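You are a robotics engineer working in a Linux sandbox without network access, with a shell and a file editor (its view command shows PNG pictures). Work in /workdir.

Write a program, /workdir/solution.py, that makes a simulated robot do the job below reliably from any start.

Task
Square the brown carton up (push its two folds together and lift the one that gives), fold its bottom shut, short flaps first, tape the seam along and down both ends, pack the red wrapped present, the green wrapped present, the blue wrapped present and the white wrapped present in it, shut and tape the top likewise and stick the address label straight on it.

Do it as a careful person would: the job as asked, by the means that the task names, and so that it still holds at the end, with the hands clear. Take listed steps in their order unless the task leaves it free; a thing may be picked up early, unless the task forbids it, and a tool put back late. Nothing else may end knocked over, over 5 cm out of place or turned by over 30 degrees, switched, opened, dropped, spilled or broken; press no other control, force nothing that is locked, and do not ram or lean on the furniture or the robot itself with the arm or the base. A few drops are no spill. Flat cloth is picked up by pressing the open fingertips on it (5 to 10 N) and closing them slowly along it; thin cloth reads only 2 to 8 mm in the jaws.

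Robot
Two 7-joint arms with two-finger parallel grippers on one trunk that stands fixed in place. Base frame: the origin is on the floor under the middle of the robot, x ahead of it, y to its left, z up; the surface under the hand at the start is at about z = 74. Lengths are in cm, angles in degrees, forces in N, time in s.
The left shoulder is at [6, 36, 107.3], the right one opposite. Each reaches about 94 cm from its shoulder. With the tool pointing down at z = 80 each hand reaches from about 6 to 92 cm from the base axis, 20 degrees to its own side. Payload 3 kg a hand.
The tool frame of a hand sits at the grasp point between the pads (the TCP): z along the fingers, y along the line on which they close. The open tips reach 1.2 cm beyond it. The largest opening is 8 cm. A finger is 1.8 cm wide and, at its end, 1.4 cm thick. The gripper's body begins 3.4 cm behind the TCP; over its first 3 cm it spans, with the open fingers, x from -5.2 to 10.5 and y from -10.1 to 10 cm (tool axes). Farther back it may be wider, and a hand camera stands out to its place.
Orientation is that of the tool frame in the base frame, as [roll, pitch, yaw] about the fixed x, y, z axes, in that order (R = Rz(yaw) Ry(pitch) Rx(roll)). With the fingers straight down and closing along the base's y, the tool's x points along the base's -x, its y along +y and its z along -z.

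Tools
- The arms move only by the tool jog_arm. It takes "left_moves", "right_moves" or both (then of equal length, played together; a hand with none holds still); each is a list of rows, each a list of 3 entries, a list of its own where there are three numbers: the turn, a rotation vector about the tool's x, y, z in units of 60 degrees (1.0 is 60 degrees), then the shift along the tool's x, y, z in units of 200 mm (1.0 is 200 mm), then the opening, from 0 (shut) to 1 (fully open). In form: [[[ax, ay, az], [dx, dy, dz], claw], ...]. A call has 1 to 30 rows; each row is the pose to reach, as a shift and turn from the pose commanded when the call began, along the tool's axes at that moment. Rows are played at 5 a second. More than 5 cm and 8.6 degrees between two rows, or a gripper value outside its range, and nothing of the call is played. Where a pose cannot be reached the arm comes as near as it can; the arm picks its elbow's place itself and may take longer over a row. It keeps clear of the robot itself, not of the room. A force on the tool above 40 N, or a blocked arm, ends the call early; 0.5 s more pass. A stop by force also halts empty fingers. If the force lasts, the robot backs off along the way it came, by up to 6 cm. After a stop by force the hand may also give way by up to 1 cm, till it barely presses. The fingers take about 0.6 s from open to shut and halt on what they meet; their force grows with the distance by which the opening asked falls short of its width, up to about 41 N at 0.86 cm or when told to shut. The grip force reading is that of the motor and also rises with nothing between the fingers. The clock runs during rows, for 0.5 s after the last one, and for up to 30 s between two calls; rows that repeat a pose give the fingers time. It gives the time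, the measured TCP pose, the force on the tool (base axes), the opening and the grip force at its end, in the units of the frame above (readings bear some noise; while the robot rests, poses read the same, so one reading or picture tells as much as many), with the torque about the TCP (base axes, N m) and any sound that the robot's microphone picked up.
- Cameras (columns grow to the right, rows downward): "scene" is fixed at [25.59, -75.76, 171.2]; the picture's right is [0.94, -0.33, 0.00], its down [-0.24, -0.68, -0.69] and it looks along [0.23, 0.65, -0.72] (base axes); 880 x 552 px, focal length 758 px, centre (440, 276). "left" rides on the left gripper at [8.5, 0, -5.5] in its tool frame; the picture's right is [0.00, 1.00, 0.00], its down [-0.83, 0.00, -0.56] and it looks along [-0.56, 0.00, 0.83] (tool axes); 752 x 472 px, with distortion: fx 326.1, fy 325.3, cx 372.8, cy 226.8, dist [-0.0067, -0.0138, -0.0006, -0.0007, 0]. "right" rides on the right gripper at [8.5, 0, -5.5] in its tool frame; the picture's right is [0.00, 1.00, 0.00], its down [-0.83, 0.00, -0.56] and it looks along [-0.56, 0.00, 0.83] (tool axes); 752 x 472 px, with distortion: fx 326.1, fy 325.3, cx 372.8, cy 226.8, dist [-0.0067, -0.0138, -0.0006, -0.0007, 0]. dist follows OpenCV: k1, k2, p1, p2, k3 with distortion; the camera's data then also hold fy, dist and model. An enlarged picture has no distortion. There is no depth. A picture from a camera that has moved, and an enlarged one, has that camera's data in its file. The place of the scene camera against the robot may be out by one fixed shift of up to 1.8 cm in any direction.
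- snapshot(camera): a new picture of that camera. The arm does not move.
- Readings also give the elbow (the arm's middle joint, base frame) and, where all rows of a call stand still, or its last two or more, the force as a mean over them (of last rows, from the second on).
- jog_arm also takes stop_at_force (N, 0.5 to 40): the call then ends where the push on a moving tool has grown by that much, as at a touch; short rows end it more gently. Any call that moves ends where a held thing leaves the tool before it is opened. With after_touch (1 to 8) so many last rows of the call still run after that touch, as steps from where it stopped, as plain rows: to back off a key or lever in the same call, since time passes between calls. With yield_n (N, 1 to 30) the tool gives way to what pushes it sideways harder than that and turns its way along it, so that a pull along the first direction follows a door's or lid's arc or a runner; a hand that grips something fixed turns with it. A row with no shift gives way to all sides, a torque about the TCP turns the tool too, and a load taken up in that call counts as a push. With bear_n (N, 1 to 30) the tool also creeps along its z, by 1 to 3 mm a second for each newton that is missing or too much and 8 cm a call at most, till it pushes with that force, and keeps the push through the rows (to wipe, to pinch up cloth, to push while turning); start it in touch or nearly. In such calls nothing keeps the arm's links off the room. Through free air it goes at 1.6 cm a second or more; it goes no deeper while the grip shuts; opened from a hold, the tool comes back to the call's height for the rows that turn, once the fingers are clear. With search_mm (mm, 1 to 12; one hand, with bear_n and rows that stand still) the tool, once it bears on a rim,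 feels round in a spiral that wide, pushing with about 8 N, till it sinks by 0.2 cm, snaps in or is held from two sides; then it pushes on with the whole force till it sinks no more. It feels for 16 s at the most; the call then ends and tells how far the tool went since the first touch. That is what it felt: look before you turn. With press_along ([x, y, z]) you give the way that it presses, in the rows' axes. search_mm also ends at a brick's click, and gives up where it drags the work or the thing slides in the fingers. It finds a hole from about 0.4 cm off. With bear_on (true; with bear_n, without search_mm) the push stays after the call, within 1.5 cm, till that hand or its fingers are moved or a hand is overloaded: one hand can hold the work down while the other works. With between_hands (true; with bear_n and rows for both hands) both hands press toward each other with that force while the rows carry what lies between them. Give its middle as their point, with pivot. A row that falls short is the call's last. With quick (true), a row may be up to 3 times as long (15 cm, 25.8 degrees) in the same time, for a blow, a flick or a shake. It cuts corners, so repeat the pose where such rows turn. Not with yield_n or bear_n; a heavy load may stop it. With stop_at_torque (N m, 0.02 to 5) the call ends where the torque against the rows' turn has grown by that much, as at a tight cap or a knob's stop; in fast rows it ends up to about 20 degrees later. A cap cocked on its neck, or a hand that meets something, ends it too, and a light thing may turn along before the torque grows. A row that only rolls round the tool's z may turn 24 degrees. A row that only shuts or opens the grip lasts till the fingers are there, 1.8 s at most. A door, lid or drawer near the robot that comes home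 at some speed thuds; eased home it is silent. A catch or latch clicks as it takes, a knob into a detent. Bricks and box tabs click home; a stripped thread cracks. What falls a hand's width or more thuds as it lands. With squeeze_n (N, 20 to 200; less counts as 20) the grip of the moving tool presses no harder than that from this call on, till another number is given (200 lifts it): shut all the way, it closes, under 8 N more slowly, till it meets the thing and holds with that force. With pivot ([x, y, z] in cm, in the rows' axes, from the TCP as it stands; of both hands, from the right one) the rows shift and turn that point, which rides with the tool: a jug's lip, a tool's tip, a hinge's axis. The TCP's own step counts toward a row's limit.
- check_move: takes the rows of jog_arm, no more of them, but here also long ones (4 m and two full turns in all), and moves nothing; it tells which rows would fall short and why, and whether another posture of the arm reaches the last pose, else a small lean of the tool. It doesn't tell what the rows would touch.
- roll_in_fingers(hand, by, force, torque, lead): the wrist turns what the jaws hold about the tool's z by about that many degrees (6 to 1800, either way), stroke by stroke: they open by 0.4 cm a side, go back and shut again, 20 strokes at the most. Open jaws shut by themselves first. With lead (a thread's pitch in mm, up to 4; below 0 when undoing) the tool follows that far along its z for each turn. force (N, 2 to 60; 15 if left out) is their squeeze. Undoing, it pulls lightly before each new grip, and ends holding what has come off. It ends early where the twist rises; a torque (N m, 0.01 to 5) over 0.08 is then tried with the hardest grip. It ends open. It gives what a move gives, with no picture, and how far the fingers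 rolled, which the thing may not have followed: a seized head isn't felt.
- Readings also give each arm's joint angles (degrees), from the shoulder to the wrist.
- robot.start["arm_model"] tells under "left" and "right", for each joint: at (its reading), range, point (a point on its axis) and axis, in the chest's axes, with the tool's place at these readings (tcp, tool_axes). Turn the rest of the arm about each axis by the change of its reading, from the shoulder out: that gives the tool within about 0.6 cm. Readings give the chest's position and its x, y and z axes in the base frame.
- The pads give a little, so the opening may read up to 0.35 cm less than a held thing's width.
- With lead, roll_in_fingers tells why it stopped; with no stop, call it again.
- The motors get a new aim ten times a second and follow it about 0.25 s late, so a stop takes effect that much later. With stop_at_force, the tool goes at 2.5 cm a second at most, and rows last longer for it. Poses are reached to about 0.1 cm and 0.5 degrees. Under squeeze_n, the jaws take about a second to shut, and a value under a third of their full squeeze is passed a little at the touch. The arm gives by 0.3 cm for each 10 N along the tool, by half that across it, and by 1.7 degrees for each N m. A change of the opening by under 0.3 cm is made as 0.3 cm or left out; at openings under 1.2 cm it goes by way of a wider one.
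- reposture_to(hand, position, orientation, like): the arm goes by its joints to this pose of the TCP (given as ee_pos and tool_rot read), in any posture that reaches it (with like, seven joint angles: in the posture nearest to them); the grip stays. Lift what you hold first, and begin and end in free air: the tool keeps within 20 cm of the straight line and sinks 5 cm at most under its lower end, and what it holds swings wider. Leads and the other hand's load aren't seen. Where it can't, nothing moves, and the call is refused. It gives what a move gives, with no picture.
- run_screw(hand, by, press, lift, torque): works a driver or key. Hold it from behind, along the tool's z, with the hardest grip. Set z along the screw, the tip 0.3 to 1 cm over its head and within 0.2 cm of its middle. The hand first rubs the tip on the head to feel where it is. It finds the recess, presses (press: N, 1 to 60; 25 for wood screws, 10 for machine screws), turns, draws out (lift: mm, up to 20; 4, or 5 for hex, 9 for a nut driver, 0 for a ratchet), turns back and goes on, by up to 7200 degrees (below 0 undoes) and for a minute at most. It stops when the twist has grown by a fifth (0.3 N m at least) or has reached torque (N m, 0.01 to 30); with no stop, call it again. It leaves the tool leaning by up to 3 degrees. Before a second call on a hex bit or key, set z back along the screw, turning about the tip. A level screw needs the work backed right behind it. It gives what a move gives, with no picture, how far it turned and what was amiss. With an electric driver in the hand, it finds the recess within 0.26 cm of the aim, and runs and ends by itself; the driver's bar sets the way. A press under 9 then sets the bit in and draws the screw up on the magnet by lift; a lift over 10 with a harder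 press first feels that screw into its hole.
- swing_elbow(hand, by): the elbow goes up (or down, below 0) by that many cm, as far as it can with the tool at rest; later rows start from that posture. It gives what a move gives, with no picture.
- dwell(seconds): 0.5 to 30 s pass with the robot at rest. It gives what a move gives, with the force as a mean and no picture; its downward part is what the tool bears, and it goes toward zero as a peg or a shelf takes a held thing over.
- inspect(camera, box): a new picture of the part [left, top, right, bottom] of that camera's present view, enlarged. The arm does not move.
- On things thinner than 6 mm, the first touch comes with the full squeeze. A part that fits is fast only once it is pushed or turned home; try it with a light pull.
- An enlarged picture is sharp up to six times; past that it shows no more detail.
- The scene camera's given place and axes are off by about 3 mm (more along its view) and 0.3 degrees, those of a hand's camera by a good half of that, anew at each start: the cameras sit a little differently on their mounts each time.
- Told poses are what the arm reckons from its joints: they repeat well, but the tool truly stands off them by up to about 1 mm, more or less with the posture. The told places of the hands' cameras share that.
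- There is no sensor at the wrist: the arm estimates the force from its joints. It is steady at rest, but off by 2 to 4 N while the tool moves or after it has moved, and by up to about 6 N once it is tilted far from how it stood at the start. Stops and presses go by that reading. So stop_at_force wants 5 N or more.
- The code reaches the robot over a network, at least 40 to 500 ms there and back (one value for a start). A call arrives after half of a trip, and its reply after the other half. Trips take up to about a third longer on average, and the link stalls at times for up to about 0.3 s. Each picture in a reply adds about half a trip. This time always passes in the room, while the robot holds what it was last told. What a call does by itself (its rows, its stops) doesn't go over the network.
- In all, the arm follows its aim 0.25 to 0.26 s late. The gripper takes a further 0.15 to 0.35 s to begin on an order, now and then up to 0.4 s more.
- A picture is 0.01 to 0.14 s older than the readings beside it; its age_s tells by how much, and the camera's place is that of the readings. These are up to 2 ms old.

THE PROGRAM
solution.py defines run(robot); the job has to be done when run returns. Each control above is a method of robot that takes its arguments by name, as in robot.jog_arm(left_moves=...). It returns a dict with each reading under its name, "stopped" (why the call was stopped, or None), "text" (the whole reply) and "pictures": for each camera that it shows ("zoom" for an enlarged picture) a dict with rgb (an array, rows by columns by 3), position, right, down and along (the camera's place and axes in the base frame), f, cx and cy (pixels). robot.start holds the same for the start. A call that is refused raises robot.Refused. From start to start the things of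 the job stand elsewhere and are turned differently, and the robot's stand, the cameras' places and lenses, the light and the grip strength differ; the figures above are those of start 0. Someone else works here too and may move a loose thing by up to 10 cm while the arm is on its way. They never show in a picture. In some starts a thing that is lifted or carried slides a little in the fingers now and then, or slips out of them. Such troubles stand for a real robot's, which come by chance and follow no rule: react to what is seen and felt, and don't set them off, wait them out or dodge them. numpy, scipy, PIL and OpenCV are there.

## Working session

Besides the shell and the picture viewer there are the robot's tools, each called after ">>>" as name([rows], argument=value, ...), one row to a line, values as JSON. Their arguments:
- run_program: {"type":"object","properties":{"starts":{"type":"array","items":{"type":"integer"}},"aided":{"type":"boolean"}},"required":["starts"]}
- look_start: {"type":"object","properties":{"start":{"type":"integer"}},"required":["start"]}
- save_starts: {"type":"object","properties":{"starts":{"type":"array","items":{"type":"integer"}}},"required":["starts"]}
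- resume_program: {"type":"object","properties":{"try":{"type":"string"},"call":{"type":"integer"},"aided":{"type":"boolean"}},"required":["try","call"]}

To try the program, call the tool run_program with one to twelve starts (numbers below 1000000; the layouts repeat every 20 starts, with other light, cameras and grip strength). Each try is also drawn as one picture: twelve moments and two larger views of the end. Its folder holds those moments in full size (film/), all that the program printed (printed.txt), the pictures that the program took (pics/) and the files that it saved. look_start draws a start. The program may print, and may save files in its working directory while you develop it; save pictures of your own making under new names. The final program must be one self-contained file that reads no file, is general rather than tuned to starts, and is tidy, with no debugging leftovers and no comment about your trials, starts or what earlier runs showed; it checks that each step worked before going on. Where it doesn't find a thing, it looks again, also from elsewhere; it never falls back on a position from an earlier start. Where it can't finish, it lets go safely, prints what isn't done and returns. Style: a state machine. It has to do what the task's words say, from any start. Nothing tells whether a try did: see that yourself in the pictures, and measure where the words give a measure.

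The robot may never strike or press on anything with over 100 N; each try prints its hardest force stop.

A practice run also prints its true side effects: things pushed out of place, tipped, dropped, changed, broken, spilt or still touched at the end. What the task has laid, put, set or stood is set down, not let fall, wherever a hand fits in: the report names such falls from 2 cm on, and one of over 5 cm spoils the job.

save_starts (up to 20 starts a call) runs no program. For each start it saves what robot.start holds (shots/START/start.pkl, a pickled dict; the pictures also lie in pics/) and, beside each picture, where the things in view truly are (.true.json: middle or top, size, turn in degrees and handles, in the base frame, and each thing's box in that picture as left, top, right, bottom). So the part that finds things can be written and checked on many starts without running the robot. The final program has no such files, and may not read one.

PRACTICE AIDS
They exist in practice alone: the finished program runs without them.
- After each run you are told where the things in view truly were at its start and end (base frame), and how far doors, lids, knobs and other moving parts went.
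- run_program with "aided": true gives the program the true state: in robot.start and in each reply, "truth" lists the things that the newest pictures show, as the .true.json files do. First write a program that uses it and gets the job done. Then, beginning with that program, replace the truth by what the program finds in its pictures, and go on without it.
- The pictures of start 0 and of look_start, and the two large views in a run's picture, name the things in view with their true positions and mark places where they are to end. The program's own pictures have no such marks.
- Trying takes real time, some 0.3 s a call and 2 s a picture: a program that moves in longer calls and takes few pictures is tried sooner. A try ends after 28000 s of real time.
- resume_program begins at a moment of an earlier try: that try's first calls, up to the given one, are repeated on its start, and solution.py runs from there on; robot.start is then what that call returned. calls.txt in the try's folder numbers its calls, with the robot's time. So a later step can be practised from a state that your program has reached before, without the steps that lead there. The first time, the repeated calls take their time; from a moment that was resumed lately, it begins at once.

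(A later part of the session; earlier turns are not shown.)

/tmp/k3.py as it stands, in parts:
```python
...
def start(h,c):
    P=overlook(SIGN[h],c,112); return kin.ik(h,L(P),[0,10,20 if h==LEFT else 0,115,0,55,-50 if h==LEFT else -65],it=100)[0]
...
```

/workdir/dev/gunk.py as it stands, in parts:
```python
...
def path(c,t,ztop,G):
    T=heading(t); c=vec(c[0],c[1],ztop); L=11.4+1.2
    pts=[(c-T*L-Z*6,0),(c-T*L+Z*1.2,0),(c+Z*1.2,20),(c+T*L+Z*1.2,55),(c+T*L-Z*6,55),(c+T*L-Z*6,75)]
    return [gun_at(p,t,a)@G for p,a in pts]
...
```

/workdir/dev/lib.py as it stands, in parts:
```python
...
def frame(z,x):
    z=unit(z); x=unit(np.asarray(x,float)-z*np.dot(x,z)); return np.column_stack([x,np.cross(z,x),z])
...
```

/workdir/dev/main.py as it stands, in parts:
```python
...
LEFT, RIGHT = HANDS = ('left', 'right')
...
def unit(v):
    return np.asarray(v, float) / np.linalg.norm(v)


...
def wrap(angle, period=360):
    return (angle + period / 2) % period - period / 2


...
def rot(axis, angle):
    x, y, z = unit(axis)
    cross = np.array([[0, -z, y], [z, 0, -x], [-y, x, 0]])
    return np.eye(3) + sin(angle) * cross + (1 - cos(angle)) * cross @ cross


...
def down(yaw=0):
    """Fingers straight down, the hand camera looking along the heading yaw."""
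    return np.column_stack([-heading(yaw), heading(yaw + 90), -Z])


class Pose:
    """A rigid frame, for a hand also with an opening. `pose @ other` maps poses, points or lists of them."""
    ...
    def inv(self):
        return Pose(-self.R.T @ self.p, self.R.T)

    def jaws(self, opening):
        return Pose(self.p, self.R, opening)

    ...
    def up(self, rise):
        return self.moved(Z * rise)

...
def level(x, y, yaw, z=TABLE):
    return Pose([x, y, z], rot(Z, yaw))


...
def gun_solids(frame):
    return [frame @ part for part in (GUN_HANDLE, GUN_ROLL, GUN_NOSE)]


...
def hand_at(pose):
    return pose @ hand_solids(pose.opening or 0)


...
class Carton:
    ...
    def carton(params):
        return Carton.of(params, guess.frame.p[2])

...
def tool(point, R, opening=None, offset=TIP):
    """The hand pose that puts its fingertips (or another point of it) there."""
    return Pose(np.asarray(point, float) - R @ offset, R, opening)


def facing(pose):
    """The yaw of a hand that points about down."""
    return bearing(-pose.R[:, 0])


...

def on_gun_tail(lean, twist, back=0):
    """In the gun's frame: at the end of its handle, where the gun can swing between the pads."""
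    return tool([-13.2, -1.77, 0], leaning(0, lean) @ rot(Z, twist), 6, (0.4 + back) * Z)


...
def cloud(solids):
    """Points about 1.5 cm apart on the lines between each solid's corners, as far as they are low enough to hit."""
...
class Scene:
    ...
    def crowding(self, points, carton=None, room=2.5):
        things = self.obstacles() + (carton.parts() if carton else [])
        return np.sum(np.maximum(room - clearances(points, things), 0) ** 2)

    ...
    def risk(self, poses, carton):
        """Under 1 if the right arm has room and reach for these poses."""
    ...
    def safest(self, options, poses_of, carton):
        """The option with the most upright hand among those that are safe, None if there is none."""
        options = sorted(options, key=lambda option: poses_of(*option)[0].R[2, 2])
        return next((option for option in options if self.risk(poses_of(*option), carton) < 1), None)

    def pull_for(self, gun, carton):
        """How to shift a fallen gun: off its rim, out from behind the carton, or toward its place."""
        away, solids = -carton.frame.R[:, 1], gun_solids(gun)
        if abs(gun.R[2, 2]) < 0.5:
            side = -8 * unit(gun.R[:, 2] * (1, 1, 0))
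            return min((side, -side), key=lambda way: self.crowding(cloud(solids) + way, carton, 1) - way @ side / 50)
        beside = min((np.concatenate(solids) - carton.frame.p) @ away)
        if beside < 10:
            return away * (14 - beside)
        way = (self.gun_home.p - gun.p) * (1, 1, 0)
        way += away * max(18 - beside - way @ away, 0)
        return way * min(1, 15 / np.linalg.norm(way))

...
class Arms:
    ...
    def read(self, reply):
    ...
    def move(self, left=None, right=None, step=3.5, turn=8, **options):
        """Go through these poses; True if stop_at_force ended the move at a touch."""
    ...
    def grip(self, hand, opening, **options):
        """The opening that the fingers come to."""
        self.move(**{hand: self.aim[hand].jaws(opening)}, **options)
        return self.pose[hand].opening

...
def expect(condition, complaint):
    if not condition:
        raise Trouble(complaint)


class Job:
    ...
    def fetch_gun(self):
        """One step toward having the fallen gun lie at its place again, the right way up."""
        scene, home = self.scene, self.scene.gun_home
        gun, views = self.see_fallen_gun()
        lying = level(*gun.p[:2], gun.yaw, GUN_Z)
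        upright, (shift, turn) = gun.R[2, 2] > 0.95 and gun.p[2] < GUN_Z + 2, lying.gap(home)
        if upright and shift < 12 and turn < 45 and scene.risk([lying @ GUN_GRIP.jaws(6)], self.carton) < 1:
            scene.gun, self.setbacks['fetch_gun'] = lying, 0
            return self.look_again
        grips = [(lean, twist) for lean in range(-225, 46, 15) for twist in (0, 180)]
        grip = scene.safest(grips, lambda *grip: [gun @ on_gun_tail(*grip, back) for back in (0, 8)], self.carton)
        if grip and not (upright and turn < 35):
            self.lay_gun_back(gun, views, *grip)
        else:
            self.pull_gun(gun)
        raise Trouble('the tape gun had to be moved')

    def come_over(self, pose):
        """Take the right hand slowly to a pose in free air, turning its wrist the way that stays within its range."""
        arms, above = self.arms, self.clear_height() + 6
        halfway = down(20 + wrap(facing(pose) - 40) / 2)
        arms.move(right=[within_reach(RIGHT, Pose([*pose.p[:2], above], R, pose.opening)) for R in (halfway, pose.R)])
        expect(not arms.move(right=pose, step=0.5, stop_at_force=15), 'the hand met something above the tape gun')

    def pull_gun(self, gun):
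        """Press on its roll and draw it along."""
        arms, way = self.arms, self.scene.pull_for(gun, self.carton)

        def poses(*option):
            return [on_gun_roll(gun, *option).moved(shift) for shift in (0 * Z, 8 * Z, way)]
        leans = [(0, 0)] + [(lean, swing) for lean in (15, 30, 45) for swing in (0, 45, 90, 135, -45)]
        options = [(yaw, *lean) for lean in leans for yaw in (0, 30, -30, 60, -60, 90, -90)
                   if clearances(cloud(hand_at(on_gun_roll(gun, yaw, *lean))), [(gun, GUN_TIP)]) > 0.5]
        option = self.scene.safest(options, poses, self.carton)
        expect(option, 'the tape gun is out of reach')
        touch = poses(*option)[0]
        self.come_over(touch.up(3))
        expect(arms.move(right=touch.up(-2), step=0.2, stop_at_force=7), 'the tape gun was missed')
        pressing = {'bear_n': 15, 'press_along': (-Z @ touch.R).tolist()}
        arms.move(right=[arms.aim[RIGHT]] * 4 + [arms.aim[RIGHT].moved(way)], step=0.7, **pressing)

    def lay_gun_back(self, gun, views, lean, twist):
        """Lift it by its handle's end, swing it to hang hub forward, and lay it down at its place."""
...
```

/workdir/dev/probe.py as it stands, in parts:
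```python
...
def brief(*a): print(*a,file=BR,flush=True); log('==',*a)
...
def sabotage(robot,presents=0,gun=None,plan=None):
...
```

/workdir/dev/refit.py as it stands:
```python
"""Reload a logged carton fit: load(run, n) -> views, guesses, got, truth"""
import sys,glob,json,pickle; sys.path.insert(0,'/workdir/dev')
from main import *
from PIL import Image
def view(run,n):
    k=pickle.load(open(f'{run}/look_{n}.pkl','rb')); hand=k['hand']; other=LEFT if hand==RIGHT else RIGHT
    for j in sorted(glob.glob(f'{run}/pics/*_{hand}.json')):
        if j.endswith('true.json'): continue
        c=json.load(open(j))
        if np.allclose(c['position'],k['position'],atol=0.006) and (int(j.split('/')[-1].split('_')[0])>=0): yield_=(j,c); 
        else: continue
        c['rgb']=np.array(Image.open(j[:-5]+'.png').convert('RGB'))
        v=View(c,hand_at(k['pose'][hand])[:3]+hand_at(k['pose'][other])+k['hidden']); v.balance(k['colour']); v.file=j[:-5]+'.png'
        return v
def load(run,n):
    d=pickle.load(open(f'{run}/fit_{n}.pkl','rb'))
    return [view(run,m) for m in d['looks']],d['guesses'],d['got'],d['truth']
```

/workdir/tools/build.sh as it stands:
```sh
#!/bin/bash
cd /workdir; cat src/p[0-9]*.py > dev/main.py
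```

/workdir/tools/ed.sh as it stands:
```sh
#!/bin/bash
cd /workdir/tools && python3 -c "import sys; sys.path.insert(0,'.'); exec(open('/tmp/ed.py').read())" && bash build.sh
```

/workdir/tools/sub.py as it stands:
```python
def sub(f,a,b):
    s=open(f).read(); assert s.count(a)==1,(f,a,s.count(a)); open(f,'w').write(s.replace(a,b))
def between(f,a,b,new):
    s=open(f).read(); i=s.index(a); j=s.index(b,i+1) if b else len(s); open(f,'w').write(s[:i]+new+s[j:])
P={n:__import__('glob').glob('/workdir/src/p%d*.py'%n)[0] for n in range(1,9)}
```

```bash
cd /workdir; cat > /tmp/ed.py <<'E'
from sub import *
sub(P[5],'''def on_gun_tail(''','''def on_standing_gun(gun, tip=0, slide=0, back=0):
    """Across the roll of a gun that stands on its edge; tipped by a positive angle, its hub turns upward."""
    side = np.sign(gun.R[2, 1])
    pinch = min((gun @ tool([3.6, 0.87 + 4 * side, 0], rot(X, -90 * side) @ down(twist), 8, back * Z)
                 for twist in (0, 180)), key=lambda pose: abs(wrap(facing(pose) - 40)))
    foot = level(*gun.p[:2], gun.yaw) @ Pose(2.7 * side * np.sign(tip) * Y)
    return foot @ Pose(-side * slide * Y, rot(X, -side * tip)) @ foot.inv() @ pinch


def on_gun_tail(''')
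sub(P[6],'''        """How to shift a fallen gun: off its rim, out from behind the carton, or toward its place."""
        away, solids = -carton.frame.R[:, 1], gun_solids(gun)
        if abs(gun.R[2, 2]) < 0.5:
            side = -8 * unit(gun.R[:, 2] * (1, 1, 0))
            return min((side, -side), key=lambda way: self.crowding(cloud(solids) + way, carton, 1) - way @ side / 50)
        beside = min((np.concatenate(solids) - carton.frame.p) @ away)
''','''        """How to shift a fallen gun: out from behind the carton, or toward its place."""
        away = -carton.frame.R[:, 1]
        beside = min((np.concatenate(gun_solids(gun)) - carton.frame.p) @ away)
''')
sub(P[8],'''        if grip and not (upright and turn < 35):
            self.lay_gun_back(gun, views, *grip)
        else:
''','''        fall = abs(gun.R[2, 1]) > 0.85 and scene.safest(
            ((40, 0), (40, 6), (40, 12), (-40, 0)),
            lambda *fall: [on_standing_gun(gun), on_standing_gun(gun, *fall)], self.carton)
        if fall:
            self.tip_gun_over(gun, *fall)
        elif grip and not (upright and turn < 35):
            self.lay_gun_back(gun, views, *grip)
        else:
''')
sub(P[8],'''    def pull_gun(self, gun):''','''    def tip_gun_over(self, gun, tip, slide):
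        arms = self.arms
        self.come_over(on_standing_gun(gun, back=6))
        expect(not arms.move(right=on_standing_gun(gun), step=0.5, stop_at_force=10), 'the hand met the tape gun')
        expect(arms.grip(RIGHT, 0, squeeze_n=20) > 4, 'the tape gun was missed')
        arms.move(right=[on_standing_gun(gun, share * tip, share * slide).up(0.3).jaws(0)
                         for share in np.linspace(0, 1, 9)], step=0.7, stop_at_force=20)
        arms.grip(RIGHT, 8)

    def pull_gun(self, gun):''')
E
tools/ed.sh; cat > /tmp/a.py <<'E'
import sys; sys.path.insert(0,'/workdir/dev'); sys.path.insert(0,'/workdir/tools')
from refit import *
import pickle,re,os
for run in ('087_start341','085_start335','065_start161','065_start166','083_start311','062_start134'):
    txt=open(f'runs/{run}/brief.txt').read()
    for s,p,x,z in re.findall(r'>fetch_gun #(\d+) .*\n(?:#.*\n)* #\d+ fallen (\S+) x(\S+) z(\S+)',txt)[:4]:
        p,x,z=(np.array(eval(v)) for v in (p,x,z)); x=unit(x); z=unit(z-x*(z@x)); gun=Pose(p,np.column_stack([x,np.cross(z,x),z]))
        if abs(gun.R[2,1])<0.85: continue
        job=pickle.load(open(glob.glob(f'runs/{run}/state_{s}_*')[0],'rb'))['job']; sc=job['scene']; sc.gun=None
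        if not hasattr(sc,'feeder'): sc.feeder=sc.label
        print(run,s,p,[round(sc.risk([on_standing_gun(gun),on_standing_gun(gun,*f)],job['carton']),1) for f in ((40,0),(40,6),(40,12),(-40,0))])
        a,b=on_standing_gun(gun),on_standing_gun(gun,40,6); g2=b@a.inv()@gun
        print('   ',a.p.round(1),a.R[:,2].round(2),round(facing(a)),b.p.round(1),'hub',g2.R[:,2].round(2),'lowest',np.concatenate(gun_solids(gun))[:,2].min().round(1),np.concatenate(gun_solids(g2))[:,2].min().round(1),np.concatenate(hand_at(b))[:,2].min().round(1))
E
python /tmp/a.py
```

```text
087_start341 343 [ 54.4 -34.1  78.3] [np.float64(0.0), np.float64(0.0), np.float64(0.0), np.float64(0.0)]
    [ 57.5 -34.5  83.5] [ 0.09  0.07 -0.99] -1 [ 57.6 -33.7  83.2] hub [-0.01 -0.81  0.59] lowest 72.4 72.7 79.0
087_start341 371 [ 54.6 -27.7  78.1] [np.float64(29.0), np.float64(4.7), np.float64(0.0), np.float64(0.0)]
    [ 57.7 -27.   83.3] [ 0.07  0.08 -0.99] 18 [ 57.5 -26.3  83. ] hub [ 0.25 -0.76  0.6 ] lowest 72.3 72.6 78.7
087_start341 401 [ 52.6 -21.2  78.6] [np.float64(41.6), np.float64(42.8), np.float64(11.4), np.float64(2.2)]
    [ 54.9 -19.4  83.9] [ 0.12  0.06 -0.99] 36 [ 54.3 -18.6  83.3] hub [ 0.44 -0.61  0.66] lowest 73.2 73.3 78.7
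087_start341 432 [ 56.7 -26.6  78.1] [np.float64(26.4), np.float64(2.9), np.float64(0.0), np.float64(0.0)]
    [ 59.8 -26.   83.3] [ 0.08  0.1  -0.99] 17 [ 59.6 -25.4  83.1] hub [ 0.24 -0.77  0.59] lowest 72.3 72.6 78.9
085_start335 138 [ 66.2 -19.1  78.6] [np.float64(71.4), np.float64(70.0), np.float64(20.0), np.float64(20.0)]
    [ 64.3 -20.5  82.8] [-0.31 -0.15 -0.94] 33 [ 64.2 -20.2  82.5] hub [ 0.42 -0.67  0.61] lowest 73.5 73.5 78.1
065_start161 332 [ 51.2 -36.5  78.4] [np.float64(2.7), np.float64(2.7), np.float64(5.0), np.float64(37.6)]
    [ 53.1 -35.4  82.6] [ 0.33  0.16 -0.93] 28 [ 53.2 -35.6  82.4] hub [-0.36  0.69  0.63] lowest 73.4 73.5 77.9
065_start161 348 [ 52.3 -38.3  78.6] [np.float64(0.2), np.float64(0.2), np.float64(4.0), np.float64(42.8)]
    [ 54.3 -37.3  82.8] [ 0.32  0.15 -0.94] 25 [ 54.5 -37.6  82.5] hub [-0.33  0.69  0.64] lowest 73.7 73.6 77.9
065_start166 393 [ 56.7 -36.6  82.3] [np.float64(0.0), np.float64(0.0), np.float64(0.0), np.float64(0.0)]
    [ 56.7 -40.9  84.4] [ 0.    0.26 -0.97] 89 [ 55.3 -40.9  83.7] hub [ 0.77 -0.01  0.64] lowest 75.1 74.7 79.2
065_start166 409 [ 64.3 -36.1  82.1] [np.float64(0.0), np.float64(0.0), np.float64(0.0), np.float64(41.1)]
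    [ 64.8 -40.7  83.3] [-0.18  0.43 -0.89] 89 [ 64.  -40.7  83.3] hub [0.86 0.06 0.5 ] lowest 74.0 74.0 79.3
083_start311 0 [ 62.2 -19.5  79.2] [np.float64(67.2), np.float64(55.1), np.float64(54.8), np.float64(53.7)]
    [ 60.2 -19.9  83.5] [-0.3  -0.33 -0.9 ] 26 [ 59.9 -19.3  82.7] hub [ 0.35 -0.56  0.75] lowest 73.2 74.1 76.4
062_start134 153 [ 82.6 -25.7  78.7] [np.float64(397.5), np.float64(276.6), np.float64(157.4), np.float64(51.3)]
    [ 80.6 -24.9  82.9] [-0.31  0.2  -0.93] -25 [ 80.7 -24.5  82.7] hub [-0.36 -0.71  0.61] lowest 73.6 73.7 78.2
062_start134 166 [ 82.6 -25.8  78.7] [np.float64(423.7), np.float64(289.6), np.float64(172.9), np.float64(59.0)]
    [ 80.6 -24.9  83. ] [-0.33  0.19 -0.92] -26 [ 80.8 -24.5  82.6] hub [-0.35 -0.69  0.63] lowest 73.5 73.8 78.1
062_start134 179 [ 82.5 -25.7  78.8] [np.float64(420.0), np.float64(294.6), np.float64(176.6), np.float64(56.8)]
    [ 80.5 -24.8  83.1] [-0.33  0.19 -0.92] -26 [ 80.8 -24.4  82.7] hub [-0.35 -0.69  0.63] lowest 73.6 73.8 78.2
062_start134 192 [ 82.7 -25.8  78.5] [np.float64(426.8), np.float64(292.5), np.float64(173.8), np.float64(61.9)]
    [ 80.7 -24.9  82.8] [-0.33  0.19 -0.92] -26 [ 80.9 -24.7  82.5] hub [-0.35 -0.69  0.63] lowest 73.3 73.6 78.0
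```

>>> resume_program(try="085_start341", call=343, aided=true)

```text
start 341: the program ran to its end; ended at 1131 s after 178 calls; force stops 0; side effects: none; picture: runs/088_start341/film.png
truly, at the start (base frame, cm): brown carton middle [53.0, -2.3, 74.2], turned -99.0 degrees; wrapped present middle [45.2, 17.6, 76.5], turned 143.0 degrees; brown carton inside top [48.6, -1.6, 81.8], turned -99.0 degrees; wrapped present middle [37.6, 24.0, 76.7], turned 136.0 degrees; wrapped present middle [50.6, 24.0, 76.2], turned 138.0 degrees; wrapped present middle [43.0, 30.4, 76.4], turned 145.0 degrees; address label middle [64.3, 25.5, 81.5], turned -106.0 degrees; present board middle [44.1, 24.0, 74.4], turned 140.0 degrees; label feeder middle [66.8, 24.8, 77.7], turned -106.0 degrees; brown carton back bottom flap middle [41.9, -15.7, 75.1], turned to 0.0 degrees (shut 90.0, open 0.0); brown carton front bottom flap middle [44.3, -0.9, 74.2], turned to 0.0 degrees (shut 90.0, open 0.0); brown carton left bottom flap middle [45.2, 2.5, 74.8], turned to 0.0 degrees (shut 90.0, open 0.0); brown carton right bottom flap middle [41.7, -19.2, 74.4], turned to -0.0 degrees (shut 90.0, open 0.0); brown carton back wall middle [50.6, -17.1, 75.1], turned to 178.0 degrees (shut 90.0, open 0.0); brown carton left wall middle [53.6, 1.1, 74.8], turned to 2.0 degrees (shut 90.0, open 0.0); brown carton right wall middle [50.0, -20.6, 74.4], turned to 2.0 degrees (shut 90.0, open 0.0)
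truly, at the end (base frame, cm): brown carton middle [40.6, -3.5, 79.2], turned 28.0 degrees; address label middle [42.7, -7.1, 84.5], turned -62.0 degrees; brown carton front top flap middle [42.4, -6.9, 84.3], turned to 90.2 degrees (shut 90.0, open 0.0); brown carton back top flap middle [46.5, -13.5, 84.3], turned to 90.2 degrees (shut 90.0, open 0.0); brown carton left top flap middle [37.9, -13.5, 83.9], turned to 89.9 degrees (shut 90.0, open 0.0); brown carton right top flap middle [51.0, -6.8, 83.9], turned to 89.9 degrees (shut 90.0, open 0.0); brown carton back wall middle [48.3, -16.8, 79.2], turned to 92.0 degrees (shut 90.0, open 0.0); brown carton left wall middle [34.6, -15.5, 79.2], turned to 88.0 degrees (shut 90.0, open 0.0); brown carton right wall middle [54.3, -4.9, 79.2], turned to 88.0 degrees (shut 90.0, open 0.0); red tape gun middle [56.2, -46.0, 76.9], turned 26.0 degrees
truly, parts that move: brown carton back bottom flap turns from 90 (shut) to 0 (open) degrees: 0 at the start, 0 to 90 on the way, 90 at the end; brown carton front bottom flap turns from 90 (shut) to 0 (open) degrees: 0 at the start, 0 to 90 on the way, 90 at the end; brown carton left bottom flap turns from 90 (shut) to 0 (open) degrees: 0 at the start, 0 to 89.7 on the way, 89.7 at the end; brown carton right bottom flap turns from 90 (shut) to 0 (open) degrees: -0 at the start, -0 to 89.7 on the way, 89.7 at the end; brown carton back wall turns from 90 (shut) to 0 (open) degrees: 178 at the start, 91.9 to 178 on the way, 92 at the end; brown carton left wall turns from 90 (shut) to 0 (open) degrees: 2 at the start, 2 to 88.1 on the way, 88 at the end; brown carton right wall turns from 90 (shut) to 0 (open) degrees: 2 at the start, 2 to 88.1 on the way, 88 at the end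; brown carton front top flap turns from 90 (shut) to 0 (open) degrees: 39.2 at the start, 39.2 to 90.3 on the way, 90.2 at the end
fetch_gun: the tape gun had to be moved
fetch_gun: the tape gun had to be moved
All done.
```

```bash
cd /workdir; cat runs/088_start341/brief.txt | cut -c1-200; grep -n "tip_gun" runs/088_start341/log.txt | cut -c1-220 | head -20
```

```text
>fetch_gun #343 t768 
 #365 fallen [54.4,-34.1,78.3] x[0.99,-0.01,0.11] z[-0.01,-1.0,-0.07] true ([54.0, -34.2, 78.6], -2.0, 90) [351, 358, 365] 2s
TROUBLE #371 fetch_gun the tape gun had to be moved
>look_again #373 t824 
>fetch_gun #373 t824 
 #398 fallen [55.1,-28.4,76.6] x[0.98,0.18,0.0] z[-0.01,0.02,1.0] true ([54.9, -28.4, 76.9], 11.0, 0) [384, 391, 398] 2s
TROUBLE #403 fetch_gun the tape gun had to be moved
>look_again #405 t889 
>fetch_gun #405 t889 
 #429 fallen [56.0,-43.3,76.8] x[0.98,0.19,0.01] z[-0.02,0.02,1.0] true ([55.7, -43.3, 76.9], 11.0, 0) [415, 422, 429] 2s
>look_again #429 t919 
 #439 carton [44.6,-10.0,28.1] z84 sh-2 L[40,42] S[87,91] m0.82 | err [0.3,0.0,0.0] 0.1 th88 [39,39,88,88]
>hold_flaps_shut #439 t933 
 #446 carton [44.2,-10.0,27.8] z84 sh-2 L[90,89] S[90,90] m0.88 | err [-0.1,0.2,0.0] -0.2 th88 [89,89,90,90]
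>take_gun #446 t947 
>tape #453 t964 
>check_taped #481 t1044 
 #487 carton [44.6,-9.9,28.1] z84 sh-1 L[91,89] S[90,90] m0.87 | err [0.2,0.2,0.0] 0.1 th88 [90,90,90,90]
>tidy_gun #487 t1053 
>take_label #487 t1053 r[0.2,-3.6,2.0]t0 g[0.2,3.2,2.2]t0 b[0.4,-3.8,5.1]t0 w[0.3,3.5,5.7]t0
 #493 carton [44.7,-10.4,29.7] z84 sh2 L[91,90] S[90,90] m0.90 | err [0.1,-0.4,0.0] 1.7 th88 [90,90,90,90]
>lay_label #498 t1083 
>press_label #506 t1102 
 #508 find_label_on_lid  [42.5,-6.9,28.2] err[-0.2,0.2,0.2] z84.5 tilt0
 #520 find_label_on_lid  [42.5,-6.9,28.2] err[-0.2,0.2,0.2] z84.5 tilt0
>stand_clear #520 t1129 
END #521 t1131 real863 elbow39/54 margin(3, 'lJ7#461') done11
25:#366 t801  come_over:1661 tip_gun_over:1666 | r[56.8,-34.9,101.9] F[-1,0,0] o7.98 g0 q[4,-6,-4,135,5,44,-2]
26:#367 t807  come_over:1662 tip_gun_over:1666 | r[56.7,-34.9,89.4] F[0,0,1] o7.98 g0 q[4,8,-3,140,9,26,-6]
27:#368 t810  tip_gun_over:1667 fetch_gun:1650 | r[57.4,-34.6,83.4] F[0,0,0] o7.98 g0 q[3,18,-1,138,12,18,-8]
28:#369 t813  tip_gun_over:1668 fetch_gun:1650 | r[57.4,-34.6,83.4] F[0,0,0] o5.09 g20 q[3,18,-1,138,12,18,-8]
29:#370 t817  tip_gun_over:1669 fetch_gun:1650 | r[57.5,-27.7,83.4] F[0,0,-2] o5.04 g19 q[47,27,-30,127,-36,42,48]
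30:#371 t819  tip_gun_over:1671 fetch_gun:1650 | r[57.5,-27.7,83.5] F[0,1,1] o8.0 g0 q[47,27,-30,127,-36,42,48]
```

```bash
cd /workdir; cat > solution.py <<'E'
import sys; sys.path.insert(0,'/workdir/dev')
import probe
def run(robot):
    probe.sabotage(robot,gun='top' if int(robot.start['pictures']['left']['rgb'].sum())%2 else 'bottom')
    probe.run(robot,stop=lambda name,job: name=='look_again' and sum(job.setbacks.values())>20)
E
df -h /workdir | tail -1
```

```text
/dev/vda        252G   27G   55G  33% /
```

>>> run_program(starts=[342,343,344,345,346,347,348,349,350,351,352,353], aided=true)

```text
start 342: the program ran to its end; ended at 1102 s after 540 calls; force stops 0; side effects: none; picture: runs/089_start342/film.png
truly, at the start (base frame, cm): brown carton middle [52.7, -1.7, 74.2], turned -85.0 degrees; wrapped present middle [42.3, 19.2, 76.5], turned 93.0 degrees; brown carton inside top [48.3, -2.1, 81.8], turned -85.0 degrees; wrapped present middle [42.3, 29.2, 76.7], turned 86.0 degrees; wrapped present middle [50.7, 19.1, 76.2], turned 88.0 degrees; wrapped present middle [50.7, 29.1, 76.4], turned 95.0 degrees; address label middle [73.4, 28.8, 81.5], turned -113.0 degrees; brown carton front bottom flap middle [43.9, -2.5, 74.2], turned to 0.0 degrees (shut 90.0, open 0.0); brown carton left bottom flap middle [44.0, 1.0, 74.8], turned to 0.0 degrees (shut 90.0, open 0.0); brown carton back bottom flap middle [45.2, -17.4, 75.1], turned to 0.0 degrees (shut 90.0, open 0.0); brown carton left wall middle [52.4, 1.8, 74.8], turned to 2.0 degrees (shut 90.0, open 0.0); brown carton back wall middle [54.1, -16.6, 75.1], turned to 178.0 degrees (shut 90.0, open 0.0); brown carton right bottom flap middle [45.9, -20.9, 74.4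], turned to -0.0 degrees (shut 90.0, open 0.0); brown carton right wall middle [54.4, -20.2, 74.4], turned to 2.0 degrees (shut 90.0, open 0.0); brown carton front top flap middle [61.6, -0.9, 74.2], turned to 0.0 degrees (shut 90.0, open 0.0); brown carton left top flap middle [60.9, 2.5, 74.8], turned to 0.0 degrees (shut 90.0, open 0.0)
truly, at the end (base frame, cm): brown carton middle [51.8, 5.2, 79.2], turned 5.0 degrees; address label middle [52.2, 1.3, 84.5], turned -86.0 degrees; brown carton front top flap middle [52.2, 1.4, 84.3], turned to 90.1 degrees (shut 90.0, open 0.0); brown carton back top flap middle [53.5, -6.2, 84.3], turned to 90.2 degrees (shut 90.0, open 0.0); brown carton left top flap middle [45.5, -2.9, 83.9], turned to 89.9 degrees (shut 90.0, open 0.0); brown carton right top flap middle [60.2, -1.9, 83.9], turned to 89.9 degrees (shut 90.0, open 0.0); brown carton back wall middle [53.8, -10.0, 79.2], turned to 92.6 degrees (shut 90.0, open 0.0); brown carton left wall middle [41.7, -3.4, 79.2], turned to 87.4 degrees (shut 90.0, open 0.0); brown carton right wall middle [64.0, -1.4, 79.2], turned to 87.4 degrees (shut 90.0, open 0.0); red tape gun middle [60.8, -35.6, 76.9], turned 10.0 degrees; present board middle [46.5, 24.1, 74.4], turned 90.0 degrees
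truly, parts that move: brown carton front bottom flap turns from 90 (shut) to 0 (open) degrees: 0 at the start, -4.7 to 90.3 on the way, 90 at the end; brown carton left bottom flap turns from 90 (shut) to 0 (open) degrees: 0 at the start, 0 to 117.7 on the way, 89.7 at the end; brown carton back bottom flap turns from 90 (shut) to 0 (open) degrees: 0 at the start, -11.7 to 90.3 on the way, 90 at the end; brown carton left wall turns from 90 (shut) to 0 (open) degrees: 2 at the start, 2 to 135 on the way, 87.4 at the end; brown carton back wall turns from 90 (shut) to 0 (open) degrees: 178 at the start, 45 to 178 on the way, 92.6 at the end; brown carton right bottom flap turns from 90 (shut) to 0 (open) degrees: -0 at the start, -0 to 120.3 on the way, 89.7 at the end; brown carton right wall turns from 90 (shut) to 0 (open) degrees: 2 at the start, 2 to 135 on the way, 87.4 at the end; brown carton front top flap turns from 90 (shut) to 0 (open) degrees: 0 at the start, -125.4 to 90.3 on the way, 90.1 at the end
tape: stopped in row 6 (right hand): the held thing left the tool
fetch_gun: the tape gun was missed
fetch_gun: the tape gun was missed
fetch_gun: the tape gun was missed
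fetch_gun: the tape gun had to be moved
fetch_gun: the tape gun had to be moved
fetch_gun: the tape gun had to be moved
All done.

start 343: the program ran to its end; ended at 1034 s after 500 calls; force stops 4, the hardest at 40 N; side effects: none; picture: runs/089_start343/film.png
truly, at the start (base frame, cm): brown carton middle [68.6, 6.0, 74.2], turned -87.0 degrees; wrapped present middle [55.0, 27.5, 76.5], turned 93.0 degrees; brown carton inside top [64.2, 5.8, 81.8], turned -87.0 degrees; wrapped present middle [55.1, 37.5, 76.7], turned 86.0 degrees; wrapped present middle [63.4, 27.4, 76.2], turned 88.0 degrees; wrapped present middle [63.5, 37.4, 76.4], turned 95.0 degrees; address label middle [83.7, 26.4, 81.5], turned -79.0 degrees; present board middle [59.2, 32.5, 74.4], turned 90.0 degrees; brown carton back bottom flap middle [60.4, -9.3, 75.1], turned to 0.0 degrees (shut 90.0, open 0.0); brown carton right bottom flap middle [61.0, -12.8, 74.4], turned to -0.0 degrees (shut 90.0, open 0.0); brown carton front bottom flap middle [59.7, 5.6, 74.2], turned to 0.0 degrees (shut 90.0, open 0.0); brown carton left bottom flap middle [60.0, 9.2, 74.8], turned to 0.0 degrees (shut 90.0, open 0.0); brown carton back wall middle [69.3, -8.9, 75.1], turned to 178.0 degrees (shut 90.0, open 0.0); brown carton right wall middle [69.5, -12.5, 74.4], turned to 2.0 degrees (shut 90.0, open 0.0); brown carton left wall middle [68.5, 9.6, 74.8], turned to 2.0 degrees (shut 90.0, open 0.0)
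truly, at the end (base frame, cm): brown carton middle [62.4, -7.7, 79.2], turned -69.0 degrees; wrapped present middle [52.4, -12.2, 76.1], turned 21.0 degrees; wrapped present middle [52.2, -12.2, 79.2], turned 20.0 degrees; wrapped present middle [59.3, -9.6, 79.7], turned 21.0 degrees; address label middle [83.7, 26.4, 81.5], turned -79.0 degrees; red tape gun middle [78.5, -12.5, 82.7], turned -88.0 degrees; brown carton right wall middle [59.5, -21.2, 79.2], turned to 87.4 degrees (shut 90.0, open 0.0); brown carton right top flap middle [57.9, -17.7, 84.0], turned to 88.5 degrees (shut 90.0, open 0.0); brown carton front top flap middle [60.2, -8.6, 87.3], turned to 39.5 degrees (shut 90.0, open 0.0); brown carton right bottom flap middle [57.9, -17.7, 74.5], turned to 89.7 degrees (shut 90.0, open 0.0); carton leaflet middle [99.8, -9.5, 87.3], turned -97.0 degrees; brown carton back top flap middle [50.6, -13.0, 87.3], turned to 39.1 degrees (shut 90.0, open 0.0); brown carton front bottom flap middle [58.9, -9.1, 74.2], turned to 90.0 degrees (shut 90.0, open 0.0); brown carton back wall middle [48.4, -13.9, 79.2], turned to 92.6 degrees (shut 90.0, open 0.0); brown carton left top flap middle [52.9, -3.9, 84.0], turned to 88.5 degrees (shut 90.0, open 0.0); brown carton left wall middle [51.3, -0.4, 79.2], turned to 87.4 degrees (shut 90.0, open 0.0)
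truly, parts that move: brown carton back bottom flap turns from 90 (shut) to 0 (open) degrees: 0 at the start, -16 to 90.3 on the way, 90 at the end; brown carton right bottom flap turns from 90 (shut) to 0 (open) degrees: -0 at the start, -0 to 118.9 on the way, 89.7 at the end; brown carton front bottom flap turns from 90 (shut) to 0 (open) degrees: 0 at the start, -3.5 to 90.3 on the way, 90 at the end; brown carton left bottom flap turns from 90 (shut) to 0 (open) degrees: 0 at the start, 0 to 120.6 on the way, 89.7 at the end; brown carton back wall turns from 90 (shut) to 0 (open) degrees: 178 at the start, 45 to 178 on the way, 92.6 at the end; brown carton right wall turns from 90 (shut) to 0 (open) degrees: 2 at the start, 2 to 135 on the way, 87.4 at the end; brown carton left wall turns from 90 (shut) to 0 (open) degrees: 2 at the start, 2 to 135 on the way, 87.4 at the end; brown carton right top flap turns from 90 (shut) to 0 (open) degrees: -0 at the start, -0 to 119.3 on the way, 88.5 at the end
tape: stopped in row 18 (right hand): the held thing left the tool
fetch_gun: stopped in row 10 (right hand): the force on the tool passed its limit at 40 N (the readings are from after the stop)
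fetch_gun: the tape gun had to be moved
fetch_gun: stopped in row 3 (right hand): the force on the tool passed its limit at 40 N (the readings are from after the stop)
fetch_gun: the tape gun is out of reach
fetch_gun: stopped in row 14 (right hand): the force on the tool passed its limit at 40 N (the readings are from after the stop)
fetch_gun: the tape gun had to be moved
fetch_gun: stopped in row 3 (right hand): the force on the tool passed its limit at 40 N (the readings are from after the stop)
fetch_gun: stopped in row 4 (right hand): the arm was blocked (forearm on something outside)
fetch_gun: the tape gun had to be moved
Not done: tape the top, put the tape gun back, stick the label on

start 344: the program ran to its end; ended at 1152 s after 507 calls; force stops 0; side effects: none; picture: runs/089_start344/film.png
truly, at the start (base frame, cm): brown carton middle [57.1, -10.7, 74.2], turned -75.0 degrees; wrapped present middle [45.0, 24.7, 76.5], turned -9.0 degrees; brown carton inside top [52.8, -11.8, 81.8], turned -75.0 degrees; wrapped present middle [54.8, 22.6, 76.7], turned -16.0 degrees; wrapped present middle [43.3, 16.4, 76.2], turned -14.0 degrees; wrapped present middle [53.1, 14.4, 76.4], turned -7.0 degrees; address label middle [73.9, 22.5, 81.5], turned -91.0 degrees; brown carton back wall middle [60.9, -25.1, 75.1], turned to 178.0 degrees (shut 90.0, open 0.0); brown carton left wall middle [56.2, -7.3, 74.8], turned to 2.0 degrees (shut 90.0, open 0.0); brown carton back top flap middle [69.5, -22.9, 75.1], turned to 0.0 degrees (shut 90.0, open 0.0); brown carton back bottom flap middle [52.4, -27.4, 75.1], turned to 0.0 degrees (shut 90.0, open 0.0); brown carton front top flap middle [65.7, -8.4, 74.2], turned to 0.0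 degrees (shut 90.0, open 0.0); brown carton right wall middle [61.8, -28.6, 74.4], turned to 2.0 degrees (shut 90.0, open 0.0); brown carton front bottom flap middle [48.5, -12.9, 74.2], turned to 0.0 degrees (shut 90.0, open 0.0); brown carton left top flap middle [64.4, -5.1, 74.8], turned to 0.0 degrees (shut 90.0, open 0.0); brown carton left bottom flap middle [48.0, -9.4, 74.8], turned to 0.0 degrees (shut 90.0, open 0.0)
truly, at the end (base frame, cm): brown carton middle [45.8, -9.0, 79.2], turned 25.0 degrees; address label middle [47.4, -12.7, 84.5], turned -64.0 degrees; brown carton front top flap middle [47.4, -12.5, 84.3], turned to 90.3 degrees (shut 90.0, open 0.0); brown carton right top flap middle [56.1, -12.9, 83.9], turned to 89.9 degrees (shut 90.0, open 0.0); brown carton back top flap middle [51.3, -19.2, 84.3], turned to 90.0 degrees (shut 90.0, open 0.0); brown carton left top flap middle [42.6, -18.8, 83.9], turned to 89.9 degrees (shut 90.0, open 0.0); brown carton right wall middle [59.5, -11.1, 79.2], turned to 87.4 degrees (shut 90.0, open 0.0); brown carton left wall middle [39.2, -20.6, 79.2], turned to 87.4 degrees (shut 90.0, open 0.0); brown carton back wall middle [52.9, -22.7, 79.2], turned to 92.6 degrees (shut 90.0, open 0.0); present board middle [49.1, 19.5, 74.4], turned -12.0 degrees; red tape gun middle [60.5, -47.9, 76.9], turned 17.0 degrees
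truly, parts that move: brown carton back wall turns from 90 (shut) to 0 (open) degrees: 178 at the start, 45 to 178 on the way, 92.6 at the end; brown carton left wall turns from 90 (shut) to 0 (open) degrees: 2 at the start, 2 to 135 on the way, 87.4 at the end; brown carton back top flap turns from 90 (shut) to 0 (open) degrees: 0 at the start, -124.9 to 90.3 on the way, 90 at the end; brown carton back bottom flap turns from 90 (shut) to 0 (open) degrees: 0 at the start, -17.6 to 90.3 on the way, 90 at the end; brown carton front top flap turns from 90 (shut) to 0 (open) degrees: 0 at the start, -126 to 90.3 on the way, 90.3 at the end; brown carton right wall turns from 90 (shut) to 0 (open) degrees: 2 at the start, 2 to 135 on the way, 87.4 at the end; brown carton front bottom flap turns from 90 (shut) to 0 (open) degrees: 0 at the start, -4.5 to 90.3 on the way, 90 at the end; brown carton left top flap turns from 90 (shut) to 0 (open) degrees: 0 at the start, -0.6 to 119.1 on the way, 89.9 at the end
tape: stopped in row 10 (right hand): the held thing left the tool
fetch_gun: the tape gun had to be moved
fetch_gun: the tape gun had to be moved
All done.

start 345: the program ran to its end; ended at 1255 s after 767 calls; force stops 0; side effects: none; picture: runs/089_start345/film.png
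truly, at the start (base frame, cm): brown carton middle [52.6, -7.0, 74.2], turned -71.0 degrees; wrapped present middle [53.8, 29.3, 76.5], turned -63.0 degrees; brown carton inside top [48.4, -8.4, 81.8], turned -71.0 degrees; wrapped present middle [57.9, 20.2, 76.7], turned -70.0 degrees; wrapped present middle [46.1, 25.9, 76.2], turned -68.0 degrees; wrapped present middle [50.2, 16.8, 76.4], turned -61.0 degrees; address label middle [71.0, 25.5, 81.5], turned -76.0 degrees; brown carton back wall middle [57.5, -21.1, 75.1], turned to 178.0 degrees (shut 90.0, open 0.0); brown carton back top flap middle [65.9, -18.2, 75.1], turned to 0.0 degrees (shut 90.0, open 0.0); present board middle [52.0, 23.0, 74.4], turned -66.0 degrees; brown carton right wall middle [58.7, -24.5, 74.4], turned to 2.0 degrees (shut 90.0, open 0.0); brown carton right top flap middle [66.7, -21.7, 74.4], turned to -0.0 degrees (shut 90.0, open 0.0); label feeder middle [73.5, 26.2, 77.7], turned -76.0 degrees; brown carton back bottom flap middle [49.1, -24.0, 75.1], turned to 0.0 degrees (shut 90.0, open 0.0); brown carton right bottom flap middle [50.7, -27.2, 74.4], turned to -0.0 degrees (shut 90.0, open 0.0); brown carton front top flap middle [61.0, -4.1, 74.2], turned to 0.0 degrees (shut 90.0, open 0.0)
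truly, at the end (base frame, cm): brown carton middle [46.1, 1.0, 79.2], turned 21.0 degrees; address label middle [47.3, -2.8, 84.5], turned -69.0 degrees; brown carton front top flap middle [47.4, -2.6, 84.3], turned to 90.3 degrees (shut 90.0, open 0.0); brown carton back top flap middle [50.7, -9.6, 84.3], turned to 90.2 degrees (shut 90.0, open 0.0); brown carton left top flap middle [42.1, -8.5, 83.9], turned to 90.0 degrees (shut 90.0, open 0.0); brown carton right top flap middle [56.0, -3.7, 83.9], turned to 90.0 degrees (shut 90.0, open 0.0); brown carton back wall middle [52.1, -13.2, 79.2], turned to 92.6 degrees (shut 90.0, open 0.0); brown carton left wall middle [38.6, -10.0, 79.2], turned to 87.4 degrees (shut 90.0, open 0.0); brown carton right wall middle [59.5, -2.2, 79.2], turned to 87.4 degrees (shut 90.0, open 0.0); red tape gun middle [58.2, -22.0, 80.9], turned -61.0 degrees; present board middle [52.0, 23.0, 74.4], turned -66.0 degrees
truly, parts that move: brown carton back wall turns from 90 (shut) to 0 (open) degrees: 178 at the start, 45.4 to 178 on the way, 92.6 at the end; brown carton back top flap turns from 90 (shut) to 0 (open) degrees: 0 at the start, -126.1 to 90.3 on the way, 90.2 at the end; brown carton right wall turns from 90 (shut) to 0 (open) degrees: 2 at the start, 2 to 134.6 on the way, 87.4 at the end; brown carton right top flap turns from 90 (shut) to 0 (open) degrees: -0 at the start, -0 to 118.6 on the way, 90 at the end; brown carton back bottom flap turns from 90 (shut) to 0 (open) degrees: 0 at the start, -14.2 to 90.3 on the way, 90 at the end; brown carton right bottom flap turns from 90 (shut) to 0 (open) degrees: -0 at the start, -0 to 121.3 on the way, 89.7 at the end; brown carton front top flap turns from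 90 (shut) to 0 (open) degrees: 0 at the start, -125.7 to 90.3 on the way, 90.3 at the end; brown carton front bottom flap turns from 90 (shut) to 0 (open) degrees: 0 at the start, -3.4 to 90.3 on the way, 90 at the end
tape: stopped in row 8 (right hand): the held thing left the tool
fetch_gun: the tape gun was missed
fetch_gun: the tape gun was missed
fetch_gun: the tape gun was missed
fetch_gun: the tape gun was missed
fetch_gun: the tape gun was missed
fetch_gun: the tape gun was missed
fetch_gun: the tape gun was missed
fetch_gun: the tape gun was missed
Not done: put the tape gun back

start 346: the program ran to its end; ended at 915 s after 617 calls; force stops 0; side effects: none; picture: runs/089_start346/film.png
truly, at the start (base frame, cm): brown carton middle [47.6, -9.4, 74.2], turned -63.0 degrees; wrapped present middle [37.7, 16.4, 76.5], turned 97.0 degrees; brown carton inside top [43.7, -11.5, 81.8], turned -63.0 degrees; wrapped present middle [37.0, 26.4, 76.7], turned 90.0 degrees; wrapped present middle [46.1, 17.1, 76.2], turned 92.0 degrees; wrapped present middle [45.3, 27.0, 76.4], turned 99.0 degrees; address label middle [65.1, 25.2, 81.5], turned -78.0 degrees; brown carton back wall middle [54.5, -22.7, 75.1], turned to 178.0 degrees (shut 90.0, open 0.0); brown carton back top flap middle [62.4, -18.6, 75.1], turned to 0.0 degrees (shut 90.0, open 0.0); brown carton front top flap middle [55.5, -5.3, 74.2], turned to 0.0 degrees (shut 90.0, open 0.0); brown carton back bottom flap middle [46.7, -26.8, 75.1], turned to 0.0 degrees (shut 90.0, open 0.0); brown carton left top flap middle [53.5, -2.4, 74.8], turned to 0.0 degrees (shut 90.0, open 0.0); brown carton left wall middle [46.0, -6.3, 74.8], turned to 2.0 degrees (shut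 90.0, open 0.0); brown carton front bottom flap middle [39.8, -13.5, 74.2], turned to 0.0 degrees (shut 90.0, open 0.0); brown carton left bottom flap middle [38.5, -10.2, 74.8], turned to 0.0 degrees (shut 90.0, open 0.0); label feeder middle [67.7, 25.8, 77.7], turned -78.0 degrees
truly, at the end (base frame, cm): brown carton middle [52.1, -7.0, 86.6], turned -162.0 degrees; wrapped present middle [37.7, 16.4, 76.5], turned 97.0 degrees; brown carton inside top [54.4, -14.3, 91.1], turned -162.0 degrees; wrapped present middle [37.0, 26.4, 76.7], turned 90.0 degrees; wrapped present middle [46.1, 17.1, 76.2], turned 92.0 degrees; wrapped present middle [45.3, 27.0, 76.4], turned 99.0 degrees; address label middle [65.1, 25.2, 81.5], turned -78.0 degrees; brown carton right bottom flap middle [47.2, -16.8, 91.3], turned to 90.0 degrees (shut 90.0, open 0.0); brown carton right wall middle [43.5, -17.9, 86.6], turned to 87.5 degrees (shut 90.0, open 0.0); brown carton back bottom flap middle [55.0, -18.2, 91.7], turned to 90.1 degrees (shut 90.0, open 0.0); brown carton front bottom flap middle [53.2, -10.6, 91.7], turned to 90.3 degrees (shut 90.0, open 0.0); brown carton back wall middle [56.2, -21.8, 86.6], turned to 92.5 degrees (shut 90.0, open 0.0); brown carton left bottom flap middle [61.1, -12.0, 91.3], turned to 90.0 degrees (shut 90.0, open 0.0); brown carton right top flap middle [43.6, -17.8, 78.2], turned to 1.3 degrees (shut 90.0, open 0.0); red tape gun middle [37.5, -39.2, 76.9], turned -14.0 degrees; present board middle [41.5, 21.7, 74.4], turned 94.0 degrees
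truly, parts that move: brown carton back wall turns from 90 (shut) to 0 (open) degrees: 178 at the start, 45.1 to 178 on the way, 92.5 at the end; brown carton back top flap turns from 90 (shut) to 0 (open) degrees: 0 at the start, -0.8 to 1.5 on the way, 0.8 at the end; brown carton front top flap turns from 90 (shut) to 0 (open) degrees: 0 at the start, 0 to 2.6 on the way, 1.9 at the end; brown carton back bottom flap turns from 90 (shut) to 0 (open) degrees: 0 at the start, -17.7 to 90.3 on the way, 90.1 at the end; brown carton left top flap turns from 90 (shut) to 0 (open) degrees: 0 at the start, -0.7 to 0 on the way, -0.6 at the end; brown carton left wall turns from 90 (shut) to 0 (open) degrees: 2 at the start, 2 to 134.9 on the way, 87.5 at the end; brown carton front bottom flap turns from 90 (shut) to 0 (open) degrees: 0 at the start, -4.8 to 90.3 on the way, 90.3 at the end; brown carton left bottom flap turns from 90 (shut) to 0 (open) degrees: 0 at the start, 0 to 117.5 on the way, 90 at the end
tape: stopped in row 15 (right hand): the held thing left the tool
fetch_gun: the tape gun had to be moved
fetch_gun: the tape gun was not found
fetch_gun: the tape gun was not found
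fetch_gun: the tape gun was not found
fetch_gun: the tape gun was not found
fetch_gun: the tape gun was not found
fetch_gun: the tape gun was not found
fetch_gun: the tape gun was not found
fetch_gun: the tape gun was not found
Not done: tape the bottom, pack the red present, pack the green present, pack the blue present, pack the white present, fold the top, tape the top, put the tape gun back, stick the label on

start 347: the program ran to its end; ended at 1012 s after 536 calls; force stops 1, the hardest at 40 N; side effects: none; picture: runs/089_start347/film.png
truly, at the start (base frame, cm): brown carton middle [65.4, -2.6, 74.2], turned -116.0 degrees; wrapped present middle [60.7, 30.6, 76.5], turned -101.0 degrees; brown carton inside top [61.4, -0.6, 81.8], turned -116.0 degrees; wrapped present middle [58.2, 20.9, 76.7], turned -108.0 degrees; wrapped present middle [52.6, 32.7, 76.2], turned -106.0 degrees; wrapped present middle [50.1, 23.0, 76.4], turned -99.0 degrees; address label middle [75.4, 19.5, 81.5], turned -90.0 degrees; brown carton back top flap middle [66.8, -19.9, 75.1], turned to 0.0 degrees (shut 90.0, open 0.0); brown carton back wall middle [58.8, -16.0, 75.1], turned to 178.0 degrees (shut 90.0, open 0.0); present board middle [55.4, 26.8, 74.4], turned -104.0 degrees; brown carton back bottom flap middle [50.8, -12.1, 75.1], turned to 0.0 degrees (shut 90.0, open 0.0); brown carton front top flap middle [73.4, -6.5, 74.2], turned to 0.0 degrees (shut 90.0, open 0.0); brown carton left top flap middle [74.6, -3.1, 74.8], turned to 0.0 degrees (shut 90.0, open 0.0); brown carton left wall middle [66.9, 0.6, 74.8], turned to 2.0 degrees (shut 90.0, open 0.0); brown carton front bottom flap middle [57.4, 1.4, 74.2], turned to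 0.0 degrees (shut 90.0, open 0.0); brown carton left bottom flap middle [59.3, 4.3, 74.8], turned to 0.0 degrees (shut 90.0, open 0.0)
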